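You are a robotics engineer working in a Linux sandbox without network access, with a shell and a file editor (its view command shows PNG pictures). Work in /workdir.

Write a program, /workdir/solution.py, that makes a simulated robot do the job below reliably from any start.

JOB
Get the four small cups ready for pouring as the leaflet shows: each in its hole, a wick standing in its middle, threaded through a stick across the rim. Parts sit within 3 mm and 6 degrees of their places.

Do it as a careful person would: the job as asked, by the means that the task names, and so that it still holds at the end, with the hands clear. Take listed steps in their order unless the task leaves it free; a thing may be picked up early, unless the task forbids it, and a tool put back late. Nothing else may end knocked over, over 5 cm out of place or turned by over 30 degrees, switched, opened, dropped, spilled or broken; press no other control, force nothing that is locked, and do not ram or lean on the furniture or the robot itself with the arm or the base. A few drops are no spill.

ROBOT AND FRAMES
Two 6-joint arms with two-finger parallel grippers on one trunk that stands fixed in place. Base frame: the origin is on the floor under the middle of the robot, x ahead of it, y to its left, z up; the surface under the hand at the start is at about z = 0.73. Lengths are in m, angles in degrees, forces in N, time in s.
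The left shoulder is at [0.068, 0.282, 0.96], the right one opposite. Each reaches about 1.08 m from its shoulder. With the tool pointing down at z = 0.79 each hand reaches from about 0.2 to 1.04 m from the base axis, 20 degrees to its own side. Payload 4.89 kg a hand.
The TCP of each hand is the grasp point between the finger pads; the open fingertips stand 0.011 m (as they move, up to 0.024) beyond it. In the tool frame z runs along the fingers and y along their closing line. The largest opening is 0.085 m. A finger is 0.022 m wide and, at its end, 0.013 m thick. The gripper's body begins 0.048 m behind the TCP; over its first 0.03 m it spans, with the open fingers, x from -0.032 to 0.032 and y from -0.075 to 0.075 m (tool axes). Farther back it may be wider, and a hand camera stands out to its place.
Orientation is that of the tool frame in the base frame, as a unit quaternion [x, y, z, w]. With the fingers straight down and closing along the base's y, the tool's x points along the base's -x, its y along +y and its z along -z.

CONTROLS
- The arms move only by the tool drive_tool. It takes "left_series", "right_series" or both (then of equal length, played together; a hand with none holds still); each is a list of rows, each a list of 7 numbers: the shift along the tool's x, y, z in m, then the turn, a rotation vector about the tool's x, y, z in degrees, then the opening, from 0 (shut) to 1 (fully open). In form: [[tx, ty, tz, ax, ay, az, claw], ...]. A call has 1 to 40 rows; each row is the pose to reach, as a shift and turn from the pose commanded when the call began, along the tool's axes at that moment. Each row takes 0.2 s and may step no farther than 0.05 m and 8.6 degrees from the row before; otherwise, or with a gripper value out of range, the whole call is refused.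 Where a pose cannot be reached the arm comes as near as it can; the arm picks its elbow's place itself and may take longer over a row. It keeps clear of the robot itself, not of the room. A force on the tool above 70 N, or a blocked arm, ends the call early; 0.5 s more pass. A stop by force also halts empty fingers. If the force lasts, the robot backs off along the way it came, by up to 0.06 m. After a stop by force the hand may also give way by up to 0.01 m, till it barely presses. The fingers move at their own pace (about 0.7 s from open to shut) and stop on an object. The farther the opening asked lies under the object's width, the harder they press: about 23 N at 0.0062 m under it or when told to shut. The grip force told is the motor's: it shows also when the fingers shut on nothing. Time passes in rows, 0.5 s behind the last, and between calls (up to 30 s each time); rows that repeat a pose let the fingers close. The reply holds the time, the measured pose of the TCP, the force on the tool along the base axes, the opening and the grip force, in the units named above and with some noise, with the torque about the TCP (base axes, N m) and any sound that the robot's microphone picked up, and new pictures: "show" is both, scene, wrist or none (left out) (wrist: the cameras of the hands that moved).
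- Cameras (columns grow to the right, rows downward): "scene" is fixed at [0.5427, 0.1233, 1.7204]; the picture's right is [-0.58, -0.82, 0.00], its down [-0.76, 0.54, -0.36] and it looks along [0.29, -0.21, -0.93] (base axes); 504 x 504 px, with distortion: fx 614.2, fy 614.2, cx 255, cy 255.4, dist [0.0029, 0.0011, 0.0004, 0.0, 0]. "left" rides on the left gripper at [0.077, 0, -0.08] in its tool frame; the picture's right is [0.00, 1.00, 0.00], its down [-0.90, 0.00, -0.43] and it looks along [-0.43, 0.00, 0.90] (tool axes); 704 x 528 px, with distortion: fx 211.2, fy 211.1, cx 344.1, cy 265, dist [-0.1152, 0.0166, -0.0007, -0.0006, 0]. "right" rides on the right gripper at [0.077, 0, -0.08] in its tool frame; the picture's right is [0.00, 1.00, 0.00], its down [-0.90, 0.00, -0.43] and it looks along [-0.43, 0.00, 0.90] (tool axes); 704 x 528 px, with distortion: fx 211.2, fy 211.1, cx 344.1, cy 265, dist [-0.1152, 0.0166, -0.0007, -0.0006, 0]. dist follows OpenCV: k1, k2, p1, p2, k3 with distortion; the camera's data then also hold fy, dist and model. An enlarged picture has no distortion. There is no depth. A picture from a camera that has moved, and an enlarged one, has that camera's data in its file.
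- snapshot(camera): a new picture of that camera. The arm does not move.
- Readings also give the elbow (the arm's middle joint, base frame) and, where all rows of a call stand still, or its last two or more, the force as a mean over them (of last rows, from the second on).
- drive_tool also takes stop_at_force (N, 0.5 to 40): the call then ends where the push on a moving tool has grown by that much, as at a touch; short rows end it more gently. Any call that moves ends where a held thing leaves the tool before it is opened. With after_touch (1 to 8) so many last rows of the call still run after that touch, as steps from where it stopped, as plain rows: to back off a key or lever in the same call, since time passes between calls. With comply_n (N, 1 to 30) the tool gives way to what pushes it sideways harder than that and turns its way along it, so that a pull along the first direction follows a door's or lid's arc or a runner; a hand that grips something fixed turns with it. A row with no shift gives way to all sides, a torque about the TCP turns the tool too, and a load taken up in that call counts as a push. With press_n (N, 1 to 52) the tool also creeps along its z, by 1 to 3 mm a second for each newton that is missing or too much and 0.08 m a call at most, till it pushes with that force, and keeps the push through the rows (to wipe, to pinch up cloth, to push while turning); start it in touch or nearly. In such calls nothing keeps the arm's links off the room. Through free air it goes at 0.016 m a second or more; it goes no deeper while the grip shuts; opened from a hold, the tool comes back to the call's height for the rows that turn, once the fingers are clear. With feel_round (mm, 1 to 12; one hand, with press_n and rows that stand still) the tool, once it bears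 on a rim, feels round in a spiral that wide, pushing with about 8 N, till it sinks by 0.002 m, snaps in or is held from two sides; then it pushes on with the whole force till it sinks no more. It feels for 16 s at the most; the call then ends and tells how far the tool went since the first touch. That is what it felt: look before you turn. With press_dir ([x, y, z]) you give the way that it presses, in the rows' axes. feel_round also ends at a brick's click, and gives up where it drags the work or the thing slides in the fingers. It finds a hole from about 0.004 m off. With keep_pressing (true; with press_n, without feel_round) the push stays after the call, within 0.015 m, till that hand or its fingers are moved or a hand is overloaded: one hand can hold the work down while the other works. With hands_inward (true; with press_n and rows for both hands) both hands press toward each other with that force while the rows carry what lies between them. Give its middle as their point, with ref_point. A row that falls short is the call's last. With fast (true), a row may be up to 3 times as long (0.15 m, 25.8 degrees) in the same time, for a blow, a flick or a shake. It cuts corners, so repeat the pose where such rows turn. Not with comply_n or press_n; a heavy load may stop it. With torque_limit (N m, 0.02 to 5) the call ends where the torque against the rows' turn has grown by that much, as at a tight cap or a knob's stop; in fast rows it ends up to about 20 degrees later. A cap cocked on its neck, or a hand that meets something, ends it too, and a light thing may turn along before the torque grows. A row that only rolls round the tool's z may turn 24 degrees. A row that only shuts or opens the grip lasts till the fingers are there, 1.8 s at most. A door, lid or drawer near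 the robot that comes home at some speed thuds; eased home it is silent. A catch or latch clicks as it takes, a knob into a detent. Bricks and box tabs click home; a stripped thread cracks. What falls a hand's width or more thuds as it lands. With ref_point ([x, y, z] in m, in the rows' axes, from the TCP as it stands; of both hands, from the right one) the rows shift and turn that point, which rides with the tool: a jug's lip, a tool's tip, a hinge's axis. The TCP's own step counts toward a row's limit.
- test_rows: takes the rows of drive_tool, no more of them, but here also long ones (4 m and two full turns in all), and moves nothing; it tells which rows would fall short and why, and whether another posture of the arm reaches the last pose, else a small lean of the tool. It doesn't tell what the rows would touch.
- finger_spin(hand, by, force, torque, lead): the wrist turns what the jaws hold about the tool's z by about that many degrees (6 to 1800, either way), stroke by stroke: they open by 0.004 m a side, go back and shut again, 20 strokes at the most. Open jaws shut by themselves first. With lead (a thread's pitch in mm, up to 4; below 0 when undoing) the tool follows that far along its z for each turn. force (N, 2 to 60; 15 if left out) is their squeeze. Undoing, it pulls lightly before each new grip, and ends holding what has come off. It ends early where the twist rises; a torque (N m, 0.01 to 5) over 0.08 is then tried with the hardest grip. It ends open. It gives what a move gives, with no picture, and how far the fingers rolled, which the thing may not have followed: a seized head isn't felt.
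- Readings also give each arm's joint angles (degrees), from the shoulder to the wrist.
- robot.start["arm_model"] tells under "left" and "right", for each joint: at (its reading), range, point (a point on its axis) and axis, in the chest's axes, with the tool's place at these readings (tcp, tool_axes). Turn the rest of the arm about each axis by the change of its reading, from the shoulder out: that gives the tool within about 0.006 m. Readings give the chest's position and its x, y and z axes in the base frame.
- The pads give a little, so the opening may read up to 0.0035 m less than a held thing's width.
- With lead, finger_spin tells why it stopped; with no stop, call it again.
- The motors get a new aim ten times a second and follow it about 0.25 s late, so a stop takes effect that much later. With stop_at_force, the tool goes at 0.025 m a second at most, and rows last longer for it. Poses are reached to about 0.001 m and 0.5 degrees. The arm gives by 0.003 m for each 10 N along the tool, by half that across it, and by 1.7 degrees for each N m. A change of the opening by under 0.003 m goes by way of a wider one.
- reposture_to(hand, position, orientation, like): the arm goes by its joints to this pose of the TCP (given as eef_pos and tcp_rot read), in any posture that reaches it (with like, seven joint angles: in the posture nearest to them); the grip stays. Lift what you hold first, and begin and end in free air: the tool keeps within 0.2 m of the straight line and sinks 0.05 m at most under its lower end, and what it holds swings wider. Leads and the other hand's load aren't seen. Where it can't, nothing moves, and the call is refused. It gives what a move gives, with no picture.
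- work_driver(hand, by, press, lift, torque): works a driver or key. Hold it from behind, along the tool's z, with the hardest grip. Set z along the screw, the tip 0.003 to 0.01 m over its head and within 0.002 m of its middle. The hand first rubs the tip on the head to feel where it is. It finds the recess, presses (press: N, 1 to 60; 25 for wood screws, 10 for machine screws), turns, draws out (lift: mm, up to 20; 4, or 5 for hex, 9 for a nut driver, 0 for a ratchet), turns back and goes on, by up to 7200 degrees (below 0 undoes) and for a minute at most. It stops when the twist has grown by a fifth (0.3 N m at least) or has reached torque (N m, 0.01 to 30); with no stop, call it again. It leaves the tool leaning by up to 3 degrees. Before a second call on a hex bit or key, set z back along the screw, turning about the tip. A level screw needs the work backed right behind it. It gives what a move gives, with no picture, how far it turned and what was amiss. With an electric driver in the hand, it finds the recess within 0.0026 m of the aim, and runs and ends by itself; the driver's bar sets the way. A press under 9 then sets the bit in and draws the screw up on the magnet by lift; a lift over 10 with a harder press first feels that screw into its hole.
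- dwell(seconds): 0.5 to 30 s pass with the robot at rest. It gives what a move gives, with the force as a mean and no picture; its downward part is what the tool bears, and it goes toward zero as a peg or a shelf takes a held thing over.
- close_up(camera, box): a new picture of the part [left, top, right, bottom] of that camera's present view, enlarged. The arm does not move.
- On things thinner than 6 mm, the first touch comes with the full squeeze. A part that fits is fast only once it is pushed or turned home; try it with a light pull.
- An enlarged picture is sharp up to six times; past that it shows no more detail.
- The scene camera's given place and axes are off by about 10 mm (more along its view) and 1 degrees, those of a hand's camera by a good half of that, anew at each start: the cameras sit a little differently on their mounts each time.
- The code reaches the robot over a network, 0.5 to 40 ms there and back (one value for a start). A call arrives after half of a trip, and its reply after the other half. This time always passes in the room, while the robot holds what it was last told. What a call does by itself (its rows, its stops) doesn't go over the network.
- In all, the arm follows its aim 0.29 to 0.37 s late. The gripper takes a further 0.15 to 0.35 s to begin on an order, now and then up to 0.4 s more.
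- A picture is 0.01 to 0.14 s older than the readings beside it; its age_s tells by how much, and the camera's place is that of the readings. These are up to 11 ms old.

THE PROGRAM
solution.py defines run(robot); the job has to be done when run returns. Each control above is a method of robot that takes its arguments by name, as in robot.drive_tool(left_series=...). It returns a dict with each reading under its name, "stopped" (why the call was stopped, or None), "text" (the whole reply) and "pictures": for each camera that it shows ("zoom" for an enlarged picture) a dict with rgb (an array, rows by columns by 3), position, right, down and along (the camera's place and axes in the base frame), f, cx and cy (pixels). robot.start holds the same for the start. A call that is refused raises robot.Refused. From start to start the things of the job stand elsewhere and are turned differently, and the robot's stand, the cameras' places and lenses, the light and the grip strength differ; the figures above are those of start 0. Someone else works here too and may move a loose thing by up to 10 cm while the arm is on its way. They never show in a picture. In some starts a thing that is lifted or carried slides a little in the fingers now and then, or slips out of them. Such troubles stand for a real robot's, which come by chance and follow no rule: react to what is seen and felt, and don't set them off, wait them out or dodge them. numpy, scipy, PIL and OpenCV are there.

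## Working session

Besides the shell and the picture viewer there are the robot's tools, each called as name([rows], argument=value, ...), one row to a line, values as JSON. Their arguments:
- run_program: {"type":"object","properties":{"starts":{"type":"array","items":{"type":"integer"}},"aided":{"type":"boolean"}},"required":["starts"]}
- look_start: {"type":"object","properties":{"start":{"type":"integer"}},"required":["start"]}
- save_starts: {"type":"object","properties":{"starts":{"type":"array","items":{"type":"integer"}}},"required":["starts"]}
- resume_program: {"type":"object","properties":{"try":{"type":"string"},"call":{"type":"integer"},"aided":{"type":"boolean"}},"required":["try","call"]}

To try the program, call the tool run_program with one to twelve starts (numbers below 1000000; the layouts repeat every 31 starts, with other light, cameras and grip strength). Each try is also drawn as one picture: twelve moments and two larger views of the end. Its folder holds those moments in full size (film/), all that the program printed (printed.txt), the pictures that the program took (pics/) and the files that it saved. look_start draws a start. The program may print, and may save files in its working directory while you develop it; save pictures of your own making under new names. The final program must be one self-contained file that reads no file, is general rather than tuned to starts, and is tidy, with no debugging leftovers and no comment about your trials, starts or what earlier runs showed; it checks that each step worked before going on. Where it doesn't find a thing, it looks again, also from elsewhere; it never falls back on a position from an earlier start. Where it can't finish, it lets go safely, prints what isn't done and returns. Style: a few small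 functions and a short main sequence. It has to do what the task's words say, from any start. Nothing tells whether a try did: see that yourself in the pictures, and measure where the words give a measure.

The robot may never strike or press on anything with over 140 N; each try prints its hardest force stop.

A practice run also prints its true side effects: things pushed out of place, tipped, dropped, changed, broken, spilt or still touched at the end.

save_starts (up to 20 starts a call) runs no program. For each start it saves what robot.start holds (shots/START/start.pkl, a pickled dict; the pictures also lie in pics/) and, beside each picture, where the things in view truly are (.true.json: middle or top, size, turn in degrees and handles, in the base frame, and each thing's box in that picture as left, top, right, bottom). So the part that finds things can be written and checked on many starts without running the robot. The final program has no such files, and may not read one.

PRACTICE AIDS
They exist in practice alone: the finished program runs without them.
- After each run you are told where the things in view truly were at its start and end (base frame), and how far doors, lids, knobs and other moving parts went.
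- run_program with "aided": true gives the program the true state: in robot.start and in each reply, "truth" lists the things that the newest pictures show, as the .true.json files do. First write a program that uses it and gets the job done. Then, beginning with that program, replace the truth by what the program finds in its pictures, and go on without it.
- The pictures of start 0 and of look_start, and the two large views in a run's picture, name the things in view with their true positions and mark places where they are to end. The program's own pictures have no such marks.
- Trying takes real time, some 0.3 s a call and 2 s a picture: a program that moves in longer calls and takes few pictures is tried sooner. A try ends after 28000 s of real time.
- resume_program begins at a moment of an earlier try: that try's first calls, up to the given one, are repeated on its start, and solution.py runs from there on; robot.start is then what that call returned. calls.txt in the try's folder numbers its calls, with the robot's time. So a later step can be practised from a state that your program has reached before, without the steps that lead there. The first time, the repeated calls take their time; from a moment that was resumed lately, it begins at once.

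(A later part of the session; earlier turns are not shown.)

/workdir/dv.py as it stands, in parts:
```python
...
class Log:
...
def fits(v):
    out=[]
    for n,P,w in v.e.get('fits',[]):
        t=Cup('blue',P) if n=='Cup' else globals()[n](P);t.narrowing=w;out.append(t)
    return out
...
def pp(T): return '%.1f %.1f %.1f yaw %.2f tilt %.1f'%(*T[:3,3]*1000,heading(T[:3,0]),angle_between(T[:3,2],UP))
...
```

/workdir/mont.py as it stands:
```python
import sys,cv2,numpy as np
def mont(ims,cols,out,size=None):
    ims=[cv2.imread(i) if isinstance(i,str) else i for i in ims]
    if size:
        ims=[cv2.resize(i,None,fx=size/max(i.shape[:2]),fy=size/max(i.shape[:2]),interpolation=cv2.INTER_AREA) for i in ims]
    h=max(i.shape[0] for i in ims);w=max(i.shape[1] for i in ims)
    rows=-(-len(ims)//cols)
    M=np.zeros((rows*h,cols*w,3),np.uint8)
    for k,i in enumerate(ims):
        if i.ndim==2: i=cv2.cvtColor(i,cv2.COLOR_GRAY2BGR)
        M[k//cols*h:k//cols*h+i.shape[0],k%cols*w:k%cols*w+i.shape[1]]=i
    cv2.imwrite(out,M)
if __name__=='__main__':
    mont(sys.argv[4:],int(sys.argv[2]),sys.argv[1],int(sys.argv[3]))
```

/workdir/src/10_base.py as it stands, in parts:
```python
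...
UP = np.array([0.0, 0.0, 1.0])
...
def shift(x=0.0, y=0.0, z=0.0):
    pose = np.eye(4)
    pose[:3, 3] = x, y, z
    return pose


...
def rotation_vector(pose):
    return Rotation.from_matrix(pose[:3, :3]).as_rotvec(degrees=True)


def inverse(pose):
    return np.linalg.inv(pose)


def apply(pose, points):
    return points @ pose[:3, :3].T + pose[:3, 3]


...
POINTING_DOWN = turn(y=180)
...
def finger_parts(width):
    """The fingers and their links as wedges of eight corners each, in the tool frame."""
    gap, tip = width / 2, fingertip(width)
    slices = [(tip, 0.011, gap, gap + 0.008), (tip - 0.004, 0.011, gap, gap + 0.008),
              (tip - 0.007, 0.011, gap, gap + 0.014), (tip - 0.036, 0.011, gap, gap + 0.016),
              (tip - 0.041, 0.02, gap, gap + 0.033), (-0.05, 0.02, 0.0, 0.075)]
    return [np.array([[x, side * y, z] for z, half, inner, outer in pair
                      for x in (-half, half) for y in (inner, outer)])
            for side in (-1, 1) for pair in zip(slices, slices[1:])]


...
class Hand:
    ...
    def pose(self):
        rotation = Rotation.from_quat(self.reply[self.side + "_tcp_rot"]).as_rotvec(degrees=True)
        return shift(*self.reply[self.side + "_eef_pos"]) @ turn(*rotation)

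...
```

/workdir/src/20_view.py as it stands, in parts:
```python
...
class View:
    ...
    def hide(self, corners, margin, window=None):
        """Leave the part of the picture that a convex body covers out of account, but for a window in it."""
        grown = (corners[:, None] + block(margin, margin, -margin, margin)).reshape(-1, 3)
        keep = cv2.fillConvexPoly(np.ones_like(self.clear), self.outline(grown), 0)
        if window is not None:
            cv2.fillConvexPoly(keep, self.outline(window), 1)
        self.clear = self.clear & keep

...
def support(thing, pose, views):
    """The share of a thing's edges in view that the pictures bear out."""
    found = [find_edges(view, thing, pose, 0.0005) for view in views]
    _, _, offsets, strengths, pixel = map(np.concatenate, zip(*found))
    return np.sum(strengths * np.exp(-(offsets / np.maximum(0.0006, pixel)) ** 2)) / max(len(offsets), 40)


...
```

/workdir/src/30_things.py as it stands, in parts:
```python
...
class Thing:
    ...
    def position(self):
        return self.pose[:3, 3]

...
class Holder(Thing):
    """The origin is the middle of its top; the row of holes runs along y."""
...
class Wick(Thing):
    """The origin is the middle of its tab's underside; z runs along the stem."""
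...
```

View /workdir/v/a.png

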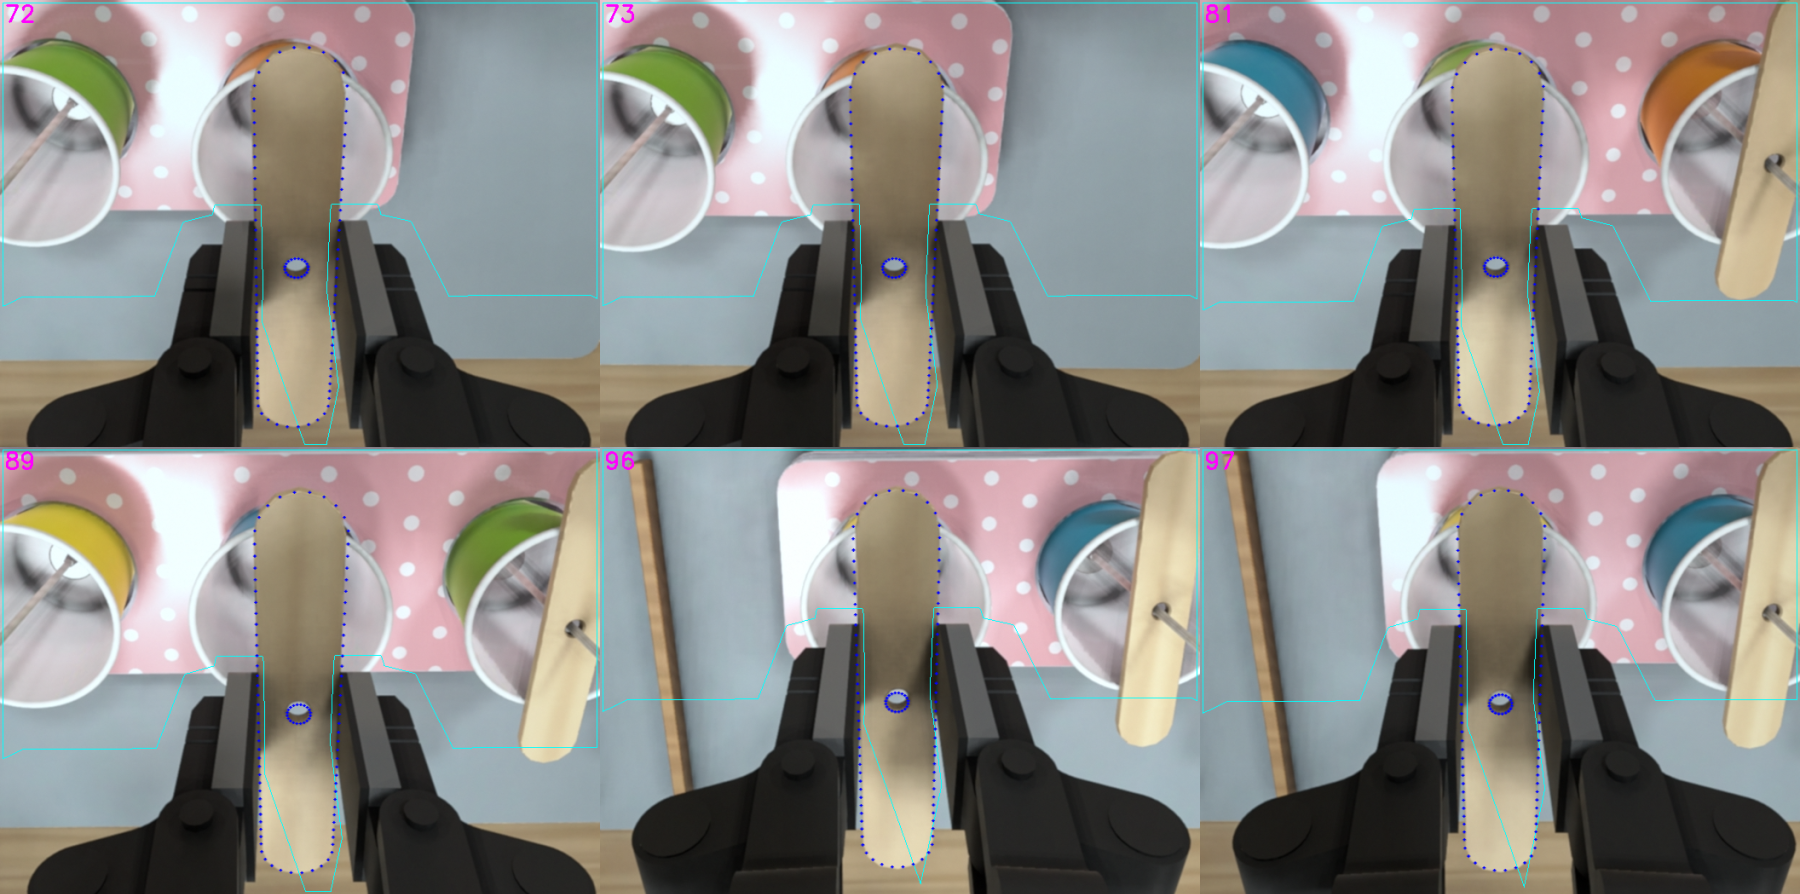

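```bash
cd /workdir && cp -r src src_v1 && sed -i 's/(tip - 0.041, 0.02, gap, gap + 0.033), (-0.05, 0.02, 0.0, 0.075)\]/(tip - 0.041, 0.02, gap, gap + 0.033), (-0.05, 0.02, gap, 0.075)]/' src/10_base.py && cat > t10.py <<'E'
from dv import *
L=Log('009_start6')
def tr(v,key,P):
    T=[t for t in v.e['truth'] if key in t['name']]
    return min(T,key=lambda t:np.linalg.norm(P[:3,3]-t['centre']))
for tint in [(1,0,0),None,(1,0,-1),(1,0.3,-1.3)]:
  print(tint)
  for k in (72,73,80,81,88,89,96,97):
    v=L[k];s=[t for t in fits(v) if isinstance(t,Stick)][0];s.tint=tint
    P=fit(s,s.pose,[v],0.003,slack=s.held_slack);t=tr(v,'stick',P)
    print('  ',k,'%.2f'%support(s,P,[v]),pp(P),(P[:3,3]-t['centre'])*1000,t['tilt'],rotation_vector(P@inverse(v.tool)@POINTING_DOWN)[:2])
E
python3 t10.py; python3 - <<'E'
import pickle
L=pickle.load(open('/workdir/runs/009_start6/log.pkl','rb'))
print(L[97]['truth'][:3], L[97]['pic'].keys())
E
```

```text
(1, 0, 0)
   72 0.49 736.7 17.7 859.3 yaw 0.09 tilt 2.0 [ 0.75 -0.31 -0.7 ] 1 [ 2.65 -0.67]
   73 0.46 734.8 19.7 860.1 yaw 0.48 tilt 2.1 [-0.24 -0.29  1.05] 0 [0.88 1.05]
   80 0.54 738.1 -64.4 858.9 yaw -0.43 tilt 0.2 [ 0.12 -0.36 -1.08] 0 [-0.07 -0.72]
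   81 0.52 739.6 -63.4 854.2 yaw 0.48 tilt 0.2 [ 0.6  -0.41 -0.79] 1 [ 0.56 -0.81]
   88 0.52 736.4 -148.2 858.6 yaw 0.13 tilt 1.1 [ 0.37 -0.23 -1.43] 1 [ 0.02 -1.6 ]
   89 0.45 735.4 -147.3 854.6 yaw 0.14 tilt 0.7 [ 0.38 -0.3  -1.4 ] 0 [ 1.14 -1.55]
   96 0.51 736.5 -230.3 860.4 yaw 0.48 tilt 2.7 [ 0.48 -0.29  0.42] 3 [-2.41 -6.94]
   97 0.50 737.0 -230.1 856.0 yaw 0.41 tilt 3.2 [ 1.04 -0.13 -0.04] 4 [-3.11 -7.54]
None
   72 0.86 735.8 17.4 860.5 yaw 0.52 tilt 0.1 [-0.21 -0.59  0.47] 1 [ 0.82 -0.25]
   73 0.86 734.6 19.8 859.0 yaw 0.50 tilt 0.4 [-0.42 -0.2   0.05] 0 [-0.26 -0.32]
   80 0.84 737.7 -64.5 859.7 yaw -0.13 tilt 0.8 [-0.31 -0.55 -0.3 ] 0 [-0.79 -0.25]
   81 0.85 738.5 -63.5 855.5 yaw 0.56 tilt 0.3 [-0.54 -0.54  0.54] 1 [ 0.59 -0.39]
   88 0.85 735.4 -148.3 859.7 yaw 0.19 tilt 0.8 [-0.6  -0.29 -0.34] 1 [-0.01 -1.26]
   89 0.81 734.9 -147.3 855.2 yaw 0.21 tilt 0.2 [-0.09 -0.3  -0.84] 0 [ 0.38 -1.22]
   96 0.80 736.4 -230.1 859.3 yaw 0.23 tilt 2.2 [ 0.38 -0.14 -0.67] 3 [-2.22 -8.32]
   97 0.80 735.9 -230.1 856.3 yaw 0.27 tilt 3.4 [-0.08 -0.06  0.31] 4 [-2.8  -8.26]
(1, 0, -1)
   72 0.53 735.9 17.5 860.1 yaw 0.56 tilt 0.9 [-0.06 -0.54  0.11] 1 [ 0.67 -1.14]
   73 0.55 734.8 19.9 858.6 yaw 0.61 tilt 0.2 [-0.18 -0.12 -0.42] 0 [-0.07 -0.88]
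   80 0.51 737.9 -64.5 859.2 yaw -0.11 tilt 1.7 [-0.09 -0.52 -0.79] 0 [-1.61 -1.14]
   81 0.54 738.7 -63.5 855.1 yaw 0.54 tilt 0.5 [-0.27 -0.51  0.12] 1 [ 0.76 -1.16]
   88 0.56 735.8 -148.2 858.9 yaw 0.28 tilt 1.6 [-0.24 -0.21 -1.13] 1 [ 0.44 -2.01]
   89 0.54 734.5 -147.3 855.2 yaw 0.21 tilt 1.2 [-0.47 -0.3  -0.8 ] 0 [ 1.59 -1.79]
   96 0.58 736.4 -230.1 859.0 yaw 0.23 tilt 0.6 [ 0.4  -0.11 -1.01] 3 [-0.56 -8.51]
   97 0.53 736.0 -230.0 856.2 yaw 0.22 tilt 2.7 [-0.04 -0.04  0.2 ] 4 [-1.09 -8.68]
(1, 0.3, -1.3)
   72 0.58 736.0 17.5 860.1 yaw 0.57 tilt 0.9 [-0.04 -0.54  0.05] 1 [ 0.22 -0.97]
   73 0.59 734.9 19.9 858.5 yaw 0.62 tilt 0.3 [-0.13 -0.11 -0.49] 0 [ 0.12 -0.85]
   80 0.54 737.6 -64.6 859.7 yaw -0.18 tilt 1.9 [-0.42 -0.55 -0.26] 0 [-0.96 -2.22]
   81 0.57 738.7 -63.5 855.1 yaw 0.54 tilt 0.4 [-0.28 -0.51  0.12] 1 [ 0.59 -1.1 ]
   88 0.59 735.8 -148.2 858.8 yaw 0.28 tilt 1.7 [-0.2  -0.21 -1.17] 1 [ 0.45 -2.12]
   89 0.59 734.6 -147.3 855.2 yaw 0.21 tilt 1.2 [-0.43 -0.29 -0.83] 0 [ 1.62 -1.89]
   96 0.63 736.4 -230.1 858.9 yaw 0.22 tilt 0.6 [ 0.44 -0.11 -1.09] 3 [-0.47 -8.66]
   97 0.57 736.0 -230.0 856.2 yaw 0.22 tilt 2.8 [-0.02 -0.05  0.17] 4 [-1.03 -8.75]
[{'name': 'small paper cup', 'centre': [0.736, 0.019, 0.778], 'size': [0.059, 0.058, 0.062], 'yaw': 17.0, 'tilt': 0, 'foot_top_z': [0.747, 0.809]}, {'name': 'long wick', 'centre': [0.736, -0.23, 0.797], 'size': [0.018, 0.018, 0.09], 'yaw': -30.0, 'tilt': 0, 'foot_top_z': [0.752, 0.842]}, {'name': 'drilled craft stick', 'centre': [0.735, 0.02, 0.811], 'size': [0.1, 0.018, 0.003], 'yaw': -180.0, 'tilt': 0, 'foot_top_z': [0.809, 0.812]}] dict_keys(['position', 'right', 'down', 'along', 'f', 'cx', 'cy', 'age_s', 'jpg'])
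```

```bash
cd /workdir && python3 dv.py 009_start6 4 450 22 23 24 25 47 48 49 70 71 74 75 98
```

```text
(no output)
```

View /workdir/v/a.png

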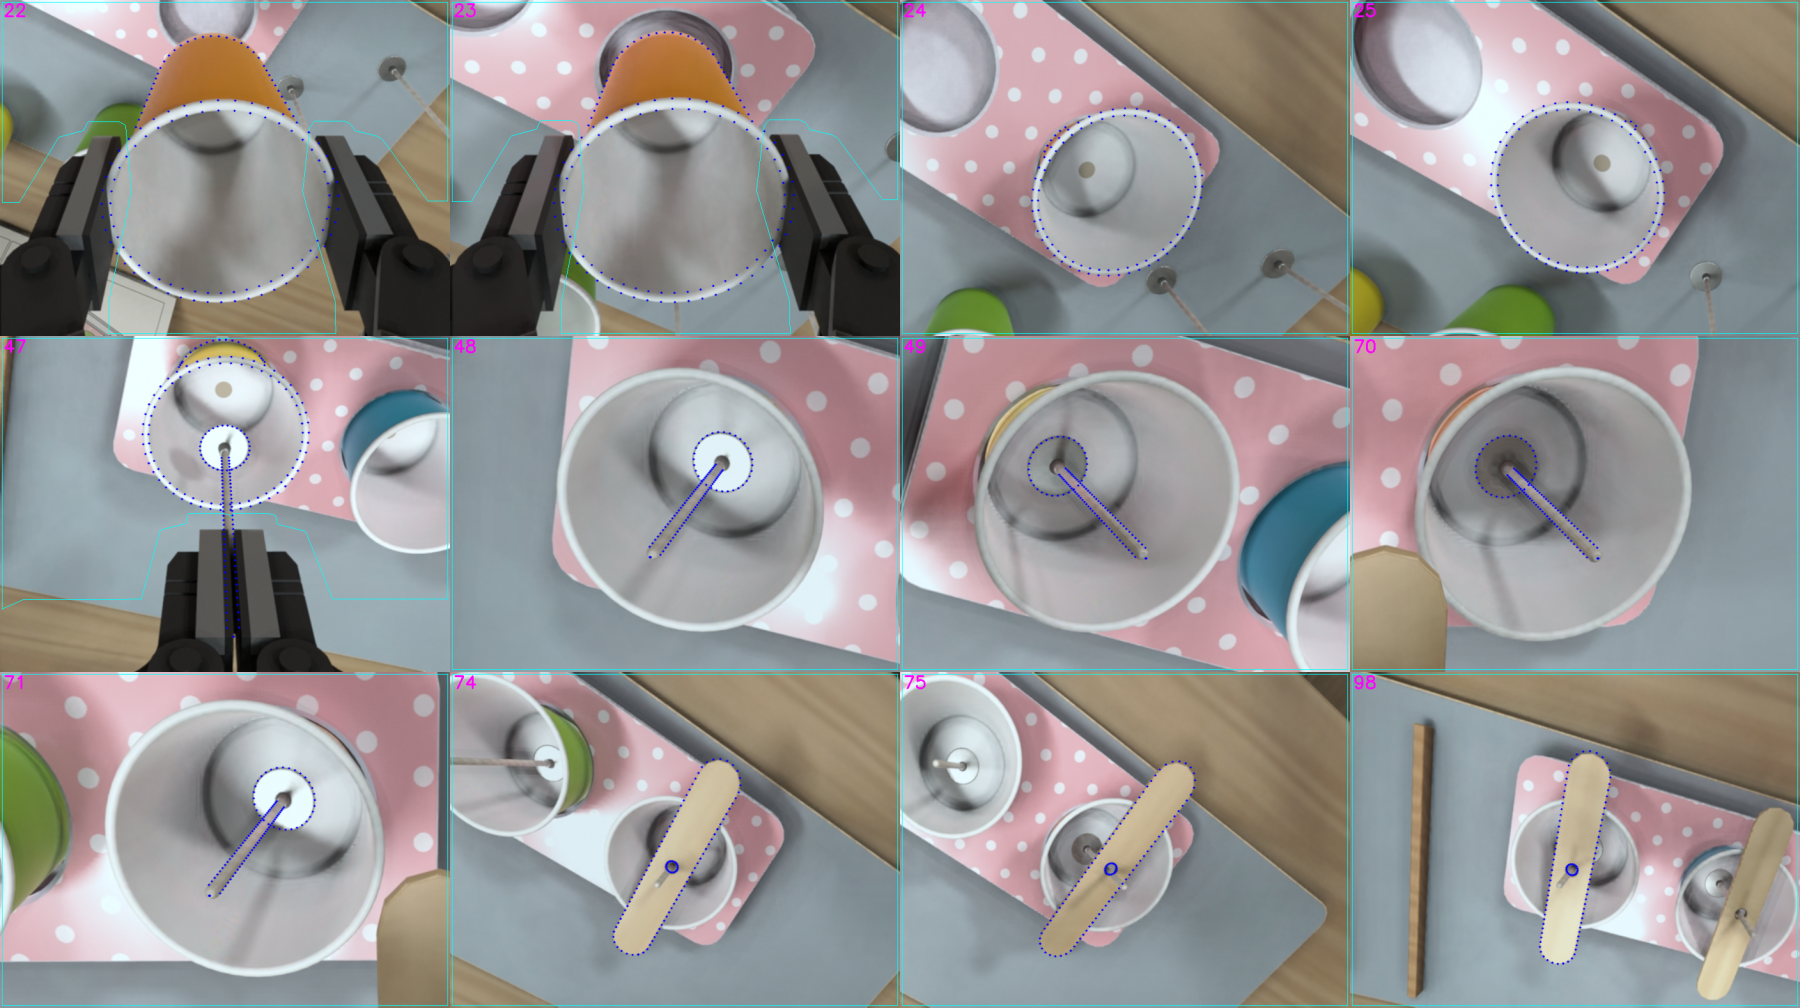

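```bash
cd /workdir && cat > t10.py <<'E'
from dv import *
L=Log('009_start6')
def tr(v,key,P,dz=0):
    T=[t for t in v.e['truth'] if key in t['name']]
    c=apply(P,dz*UP)
    if not T: return None
    t=min(T,key=lambda t:np.linalg.norm(c-t['centre']))
    return (c-t['centre'])*1000,t['tilt']
print('ground sticks')
for k in (68,76,84,92,74,82,90,98):
  for tint in [(1,0,0),None]:
    V=L[k:k+2];s=[t for t in fits(V[0]) if isinstance(t,Stick)][0];s.tint=tint
    P=fit(s,s.pose,V,0.003)
    print('  ',k,tint,'%.2f'%support(s,P,V),pp(P),tr(V[0],'stick',P))
print('stations')
H=Holder(shift(0.737,-0.105,0.767))
cups={}
for k in range(20,100):
    v=L[k]
    for t in fits(v):
        if isinstance(t,Cup) and abs(t.position[0]-0.737)<0.005 and t.position[2]<0.75: cups[round((t.position[1]+0.2295)/0.083)]=t
    if k in (23,29,35,41,25,31,37,43,49,55,61,67,75,83,91,99):
        V=[v] if k in (23,29,35,41) else [L[k-1],v]
        for u in V:
            for c in list(cups.values())+[t for t in fits(u) if not isinstance(t,Wick)]: u.hide(c.body,0.001)
        P=fit(H,H.pose,V,0.002,slack=(0.003,0.003,0.0003,1e-6,1e-6,0.003))
        t=fits(v)[0];i=3-round((t.position[1]+0.2295)/0.083)
        print(k,type(t).__name__,'holder %.2f'%support(H,P,V),((P@Holder.holes[i])-(H.pose@Holder.holes[i]))[:3,3]*1000,'thing err',tr(v,{Cup:'paper cup',Wick:'wick',Stick:'stick'}[type(t)],t.pose,{Cup:0.031,Wick:0.045,Stick:0}[type(t)]))
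        if isinstance(t,Stick):
            V=[L[k-1],L[k]]
            c=cups[3-i];Pc=fit(c,c.pose,V,0.002,slack=STANDING)
            for u in V:u.hide(c.body,0.0005,c.mouth)
            w=Wick(shift(*t.position[:2],0.752));Pw=fit(w,w.pose,V,0.002,slack=STANDING)
            print('      cup %.2f'%support(c,Pc,[L[k-1],L[k]]),tr(v,'paper cup',Pc,0.031),'wick %.2f'%support(w,Pw,V),pp(Pw),tr(v,'wick',Pw,0.045))
E
python3 t10.py
```

```text
ground sticks
   68 (1, 0, 0) 0.91 713.0 -360.1 752.1 yaw -89.91 tilt 0.8 (array([-0.05, -0.06,  0.08]), 0)
   68 None 0.89 713.0 -360.0 752.0 yaw -89.94 tilt 1.1 (array([-0.03,  0.01,  0.01]), 0)
   76 (1, 0, 0) 0.90 949.3 -360.4 731.8 yaw 49.39 tilt 1.8 (array([-0.72, -0.41, -0.2 ]), 0)
   76 None 0.91 949.2 -360.5 731.9 yaw 49.40 tilt 1.8 (array([-0.8 , -0.48, -0.12]), 0)
   84 (1, 0, 0) 0.90 859.1 -437.8 738.1 yaw 65.81 tilt 8.1 (array([ 0.11,  0.24, -0.91]), 9)
   84 None 0.90 859.1 -437.8 738.2 yaw 65.69 tilt 7.9 (array([ 0.08,  0.25, -0.82]), 9)
   92 (1, 0, 0) 0.93 685.1 -346.9 739.3 yaw 81.40 tilt 1.0 (array([ 0.11,  0.08, -0.67]), 0)
   92 None 0.91 685.1 -346.9 739.2 yaw 81.38 tilt 1.2 (array([ 0.14,  0.11, -0.77]), 0)
   74 (1, 0, 0) 0.70 735.3 19.4 811.0 yaw 0.26 tilt 2.7 (array([ 0.31, -0.59, -0.03]), 0)
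   74 None 0.70 735.5 19.5 810.9 yaw 0.15 tilt 2.6 (array([ 0.52, -0.51, -0.05]), 0)
   82 (1, 0, 0) 0.74 737.5 -63.7 810.7 yaw 0.11 tilt 1.8 (array([ 0.46,  0.29, -0.33]), 0)
   82 None 0.74 737.1 -63.7 810.7 yaw 0.07 tilt 1.9 (array([ 0.11,  0.33, -0.26]), 0)
   90 (1, 0, 0) 0.65 736.0 -146.2 810.1 yaw 0.73 tilt 2.0 (array([-0.02, -0.17, -0.9 ]), 0)
   90 None 0.72 736.0 -146.2 809.8 yaw 0.59 tilt 6.0 (array([-0.03, -0.16, -1.25]), 0)
   98 (1, 0, 0) 0.64 735.9 -230.7 811.5 yaw 0.70 tilt 2.9 (array([-1.14, -0.65,  0.51]), 0)
   98 None 0.71 736.8 -230.7 810.6 yaw 0.47 tilt 5.5 (array([-0.18, -0.66, -0.39]), 0)
stations
23 Cup holder 0.67 [-0.16 -0.18  0.02] thing err (array([ 0.73,  0.2 , -0.92]), 1)
25 Cup holder 0.66 [ 0.11  0.11 -0.17] thing err (array([0.3 , 0.51, 0.59]), 0)
29 Cup holder 0.60 [0.12 0.28 0.05] thing err (array([-0.32,  0.23,  2.17]), 0)
31 Cup holder 0.65 [ 0.25  0.26 -0.1 ] thing err (array([1.2 , 0.14, 0.16]), 0)
35 Cup holder 0.62 [-0.3  -0.02  0.04] thing err (array([ 0.77,  0.42, -1.13]), 1)
37 Cup holder 0.69 [-0.14  0.16 -0.05] thing err (array([0.01, 0.37, 0.3 ]), 0)
41 Cup holder 0.58 [-0.14  0.08  0.04] thing err (array([0.59, 0.29, 0.05]), 1)
43 Cup holder 0.76 [ 0.1   0.31 -0.15] thing err (array([ 0.06, -0.29,  0.02]), 0)
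49 Wick holder 0.73 [-0.16  0.03 -0.13] thing err (array([ 0.05, -0.32,  0.33]), 0)
55 Wick holder 0.81 [ 0.33  0.44 -0.25] thing err (array([ 0.76,  0.02, -1.25]), 0)
61 Wick holder 0.77 [ 0.32  0.6  -0.12] thing err (array([0.25, 0.95, 0.79]), 0)
67 Wick holder 0.76 [ 0.37  0.21 -0.27] thing err (array([ 0.51,  0.52, -0.4 ]), 0)
75 Stick holder 0.79 [ 0.06 -0.17 -0.08] thing err (array([-0.2 , -0.58, -0.05]), 0)
      cup 0.57 (array([ 0.03, -0.46,  0.94]), 0) wick 0.48 736.2 19.1 752.1 yaw -0.00 tilt 0.1 (array([0.16, 0.12, 0.06]), 0)
83 Stick holder 0.69 [ 0.07  0.07 -0.14] thing err (array([ 0.3 ,  0.3 , -0.33]), 0)
      cup 0.53 (array([ 0.46, -0.29,  0.48]), 0) wick 0.47 738.0 -64.0 751.8 yaw 0.00 tilt 0.2 (array([ 0.01,  0.15, -0.22]), 0)
91 Stick holder 0.77 [ 0.23  0.15 -0.09] thing err (array([-0.45, -0.17, -0.67]), 0)
      cup 0.49 (array([0.3 , 0.15, 0.38]), 0) wick 0.45 735.7 -147.7 751.2 yaw 0.00 tilt 0.4 (array([-0.35, -0.38, -0.81]), 0)
99 Stick holder 0.71 [ 0.17 -0.34 -0.11] thing err (array([-1.21, -0.67,  0.48]), 0)
      cup 0.52 (array([-0.3 , -0.54,  1.07]), 0) wick 0.46 736.4 -231.0 752.6 yaw -0.00 tilt 0.1 (array([ 0.36, -0.97,  0.63]), 0)
```

```bash
cd /workdir && cat t9.py && python3 t9.py 2>&1 | tail -60; cat t8.py | head -50
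```

```text
from dv import *
import cProfile,pstats
L=Log('008_start17');b=bench_of(L);S=sweeps(L,4)
cProfile.run('take_stock(b,S)','/tmp/p');pstats.Stats('/tmp/p').sort_stats('cumtime').print_stats(22)
mont([draw(v,b.loose+[b.leaflet]) for s in S for k in s.values() for v in k],4,'v/a.png',480)
Mon Dec 21 09:10:30 2026    /tmp/p

         9506757 function calls in 43.350 seconds

   Ordered by: cumulative time
   List reduced from 255 to 22 due to restriction <22>

   ncalls  tottime  percall  cumtime  percall filename:lineno(function)
        1    0.000    0.000   43.350   43.350 {built-in method builtins.exec}
        1    0.000    0.000   43.349   43.349 <string>:1(<module>)
        1    0.002    0.002   43.349   43.349 src:959(take_stock)
       49    0.008    0.000   25.494    0.520 src:728(best_fit)
    18152    4.857    0.000   24.302    0.001 src:329(find_edges)
      176    0.185    0.001   23.614    0.134 src:382(fit)
        1    0.008    0.008   19.092   19.092 src:771(find_sticks)
      406    0.132    0.000   12.615    0.031 {built-in method builtins.sum}
       10    0.074    0.007   12.033    1.203 src:429(match_outline)
     1200    0.009    0.000   10.726    0.009 src:445(<genexpr>)
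      800   10.716    0.013   10.716    0.013 {filter2D}
        4    0.002    0.000    9.133    2.283 src:757(find_cup)
        2    0.003    0.001    8.003    4.002 src:808(find_level)
        1    0.005    0.005    7.115    7.115 src:795(find_wicks)
    21244    0.471    0.000    4.830    0.000 src:470(rim_edges)
    11700    0.074    0.000    3.938    0.000 src:715(edges)
    18152    0.528    0.000    3.204    0.000 src:303(sees)
    43585    0.927    0.000    3.172    0.000 src:285(pixels)
     3360    0.080    0.000    3.155    0.001 src:662(edges)
    75142    0.138    0.000    2.586    0.000 src:40(inverse)


import dv
from dv import *
dv.VERB=False
def calibrate2(hand, holder, views,sl):
    pose, total = holder.pose, np.zeros(12+4)
    slack = (0.02, 0.02, 0.02, 1e-6, 1e-6, 0.1, 0.01, 0.01, 0.01, 0.02, 0.02, 0.02,*sl)
    for reach in np.geomspace(0.001, 0.0003, 10):
        found = []
        for view in views:
            points, normals, *rest = find_edges(view, holder, pose, reach, holder.tint)
            of_camera = motion_rows(points, normals, view.eye) @ np.kron(np.eye(2), view.camera[:3, :3])
            d=points-view.eye;lat=d-np.outer(d@view.camera[:3,2],view.camera[:3,2])
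            found.append((np.c_[motion_rows(points, normals, pose[:3, 3]), -of_camera,np.sum(lat*normals,1),-motion_rows(points,normals,view.tool[:3,3])[:,3:]], *rest))
        change = robust_step(*map(np.concatenate, zip(*found)), reach, -total, slack)
        pose, total = nudged(pose, change[:6]), total + change
        hand.mount_error = hand.mount_error @ nudged(np.eye(4), change[6:12])
        for v in views: v.focal*=1+change[12];v.tool=nudged(v.tool,np.r_[0,0,0,change[13:]])
    return pose,total
for run in('007_start0','007_start6','007_start10','007_start17'):
  for sl in((.02,1e-7,1e-7,1e-7),(.02,.01,.01,.01)):
    hands,V,T=load(run);H=cal(hands,V,T);print('==',run,[t['centre'] for t in T if 'holder' in t['name']])
    for s,h in hands.items():
        W=[v for v in V if v.hand is h];P,t=calibrate2(h,H,W,sl)
        R=np.array([(fit(H,P,[v],.001,slack=LEVEL,tint=H.tint)-P)[:2,3]*1000 for v in W])
        print(' ',s,pp(P),'f%% %.2f'%(t[12]*100),np.degrees(t[13:]),'rms %.2f'%R.std(),h.mount_error[:3,3]*1000)
```

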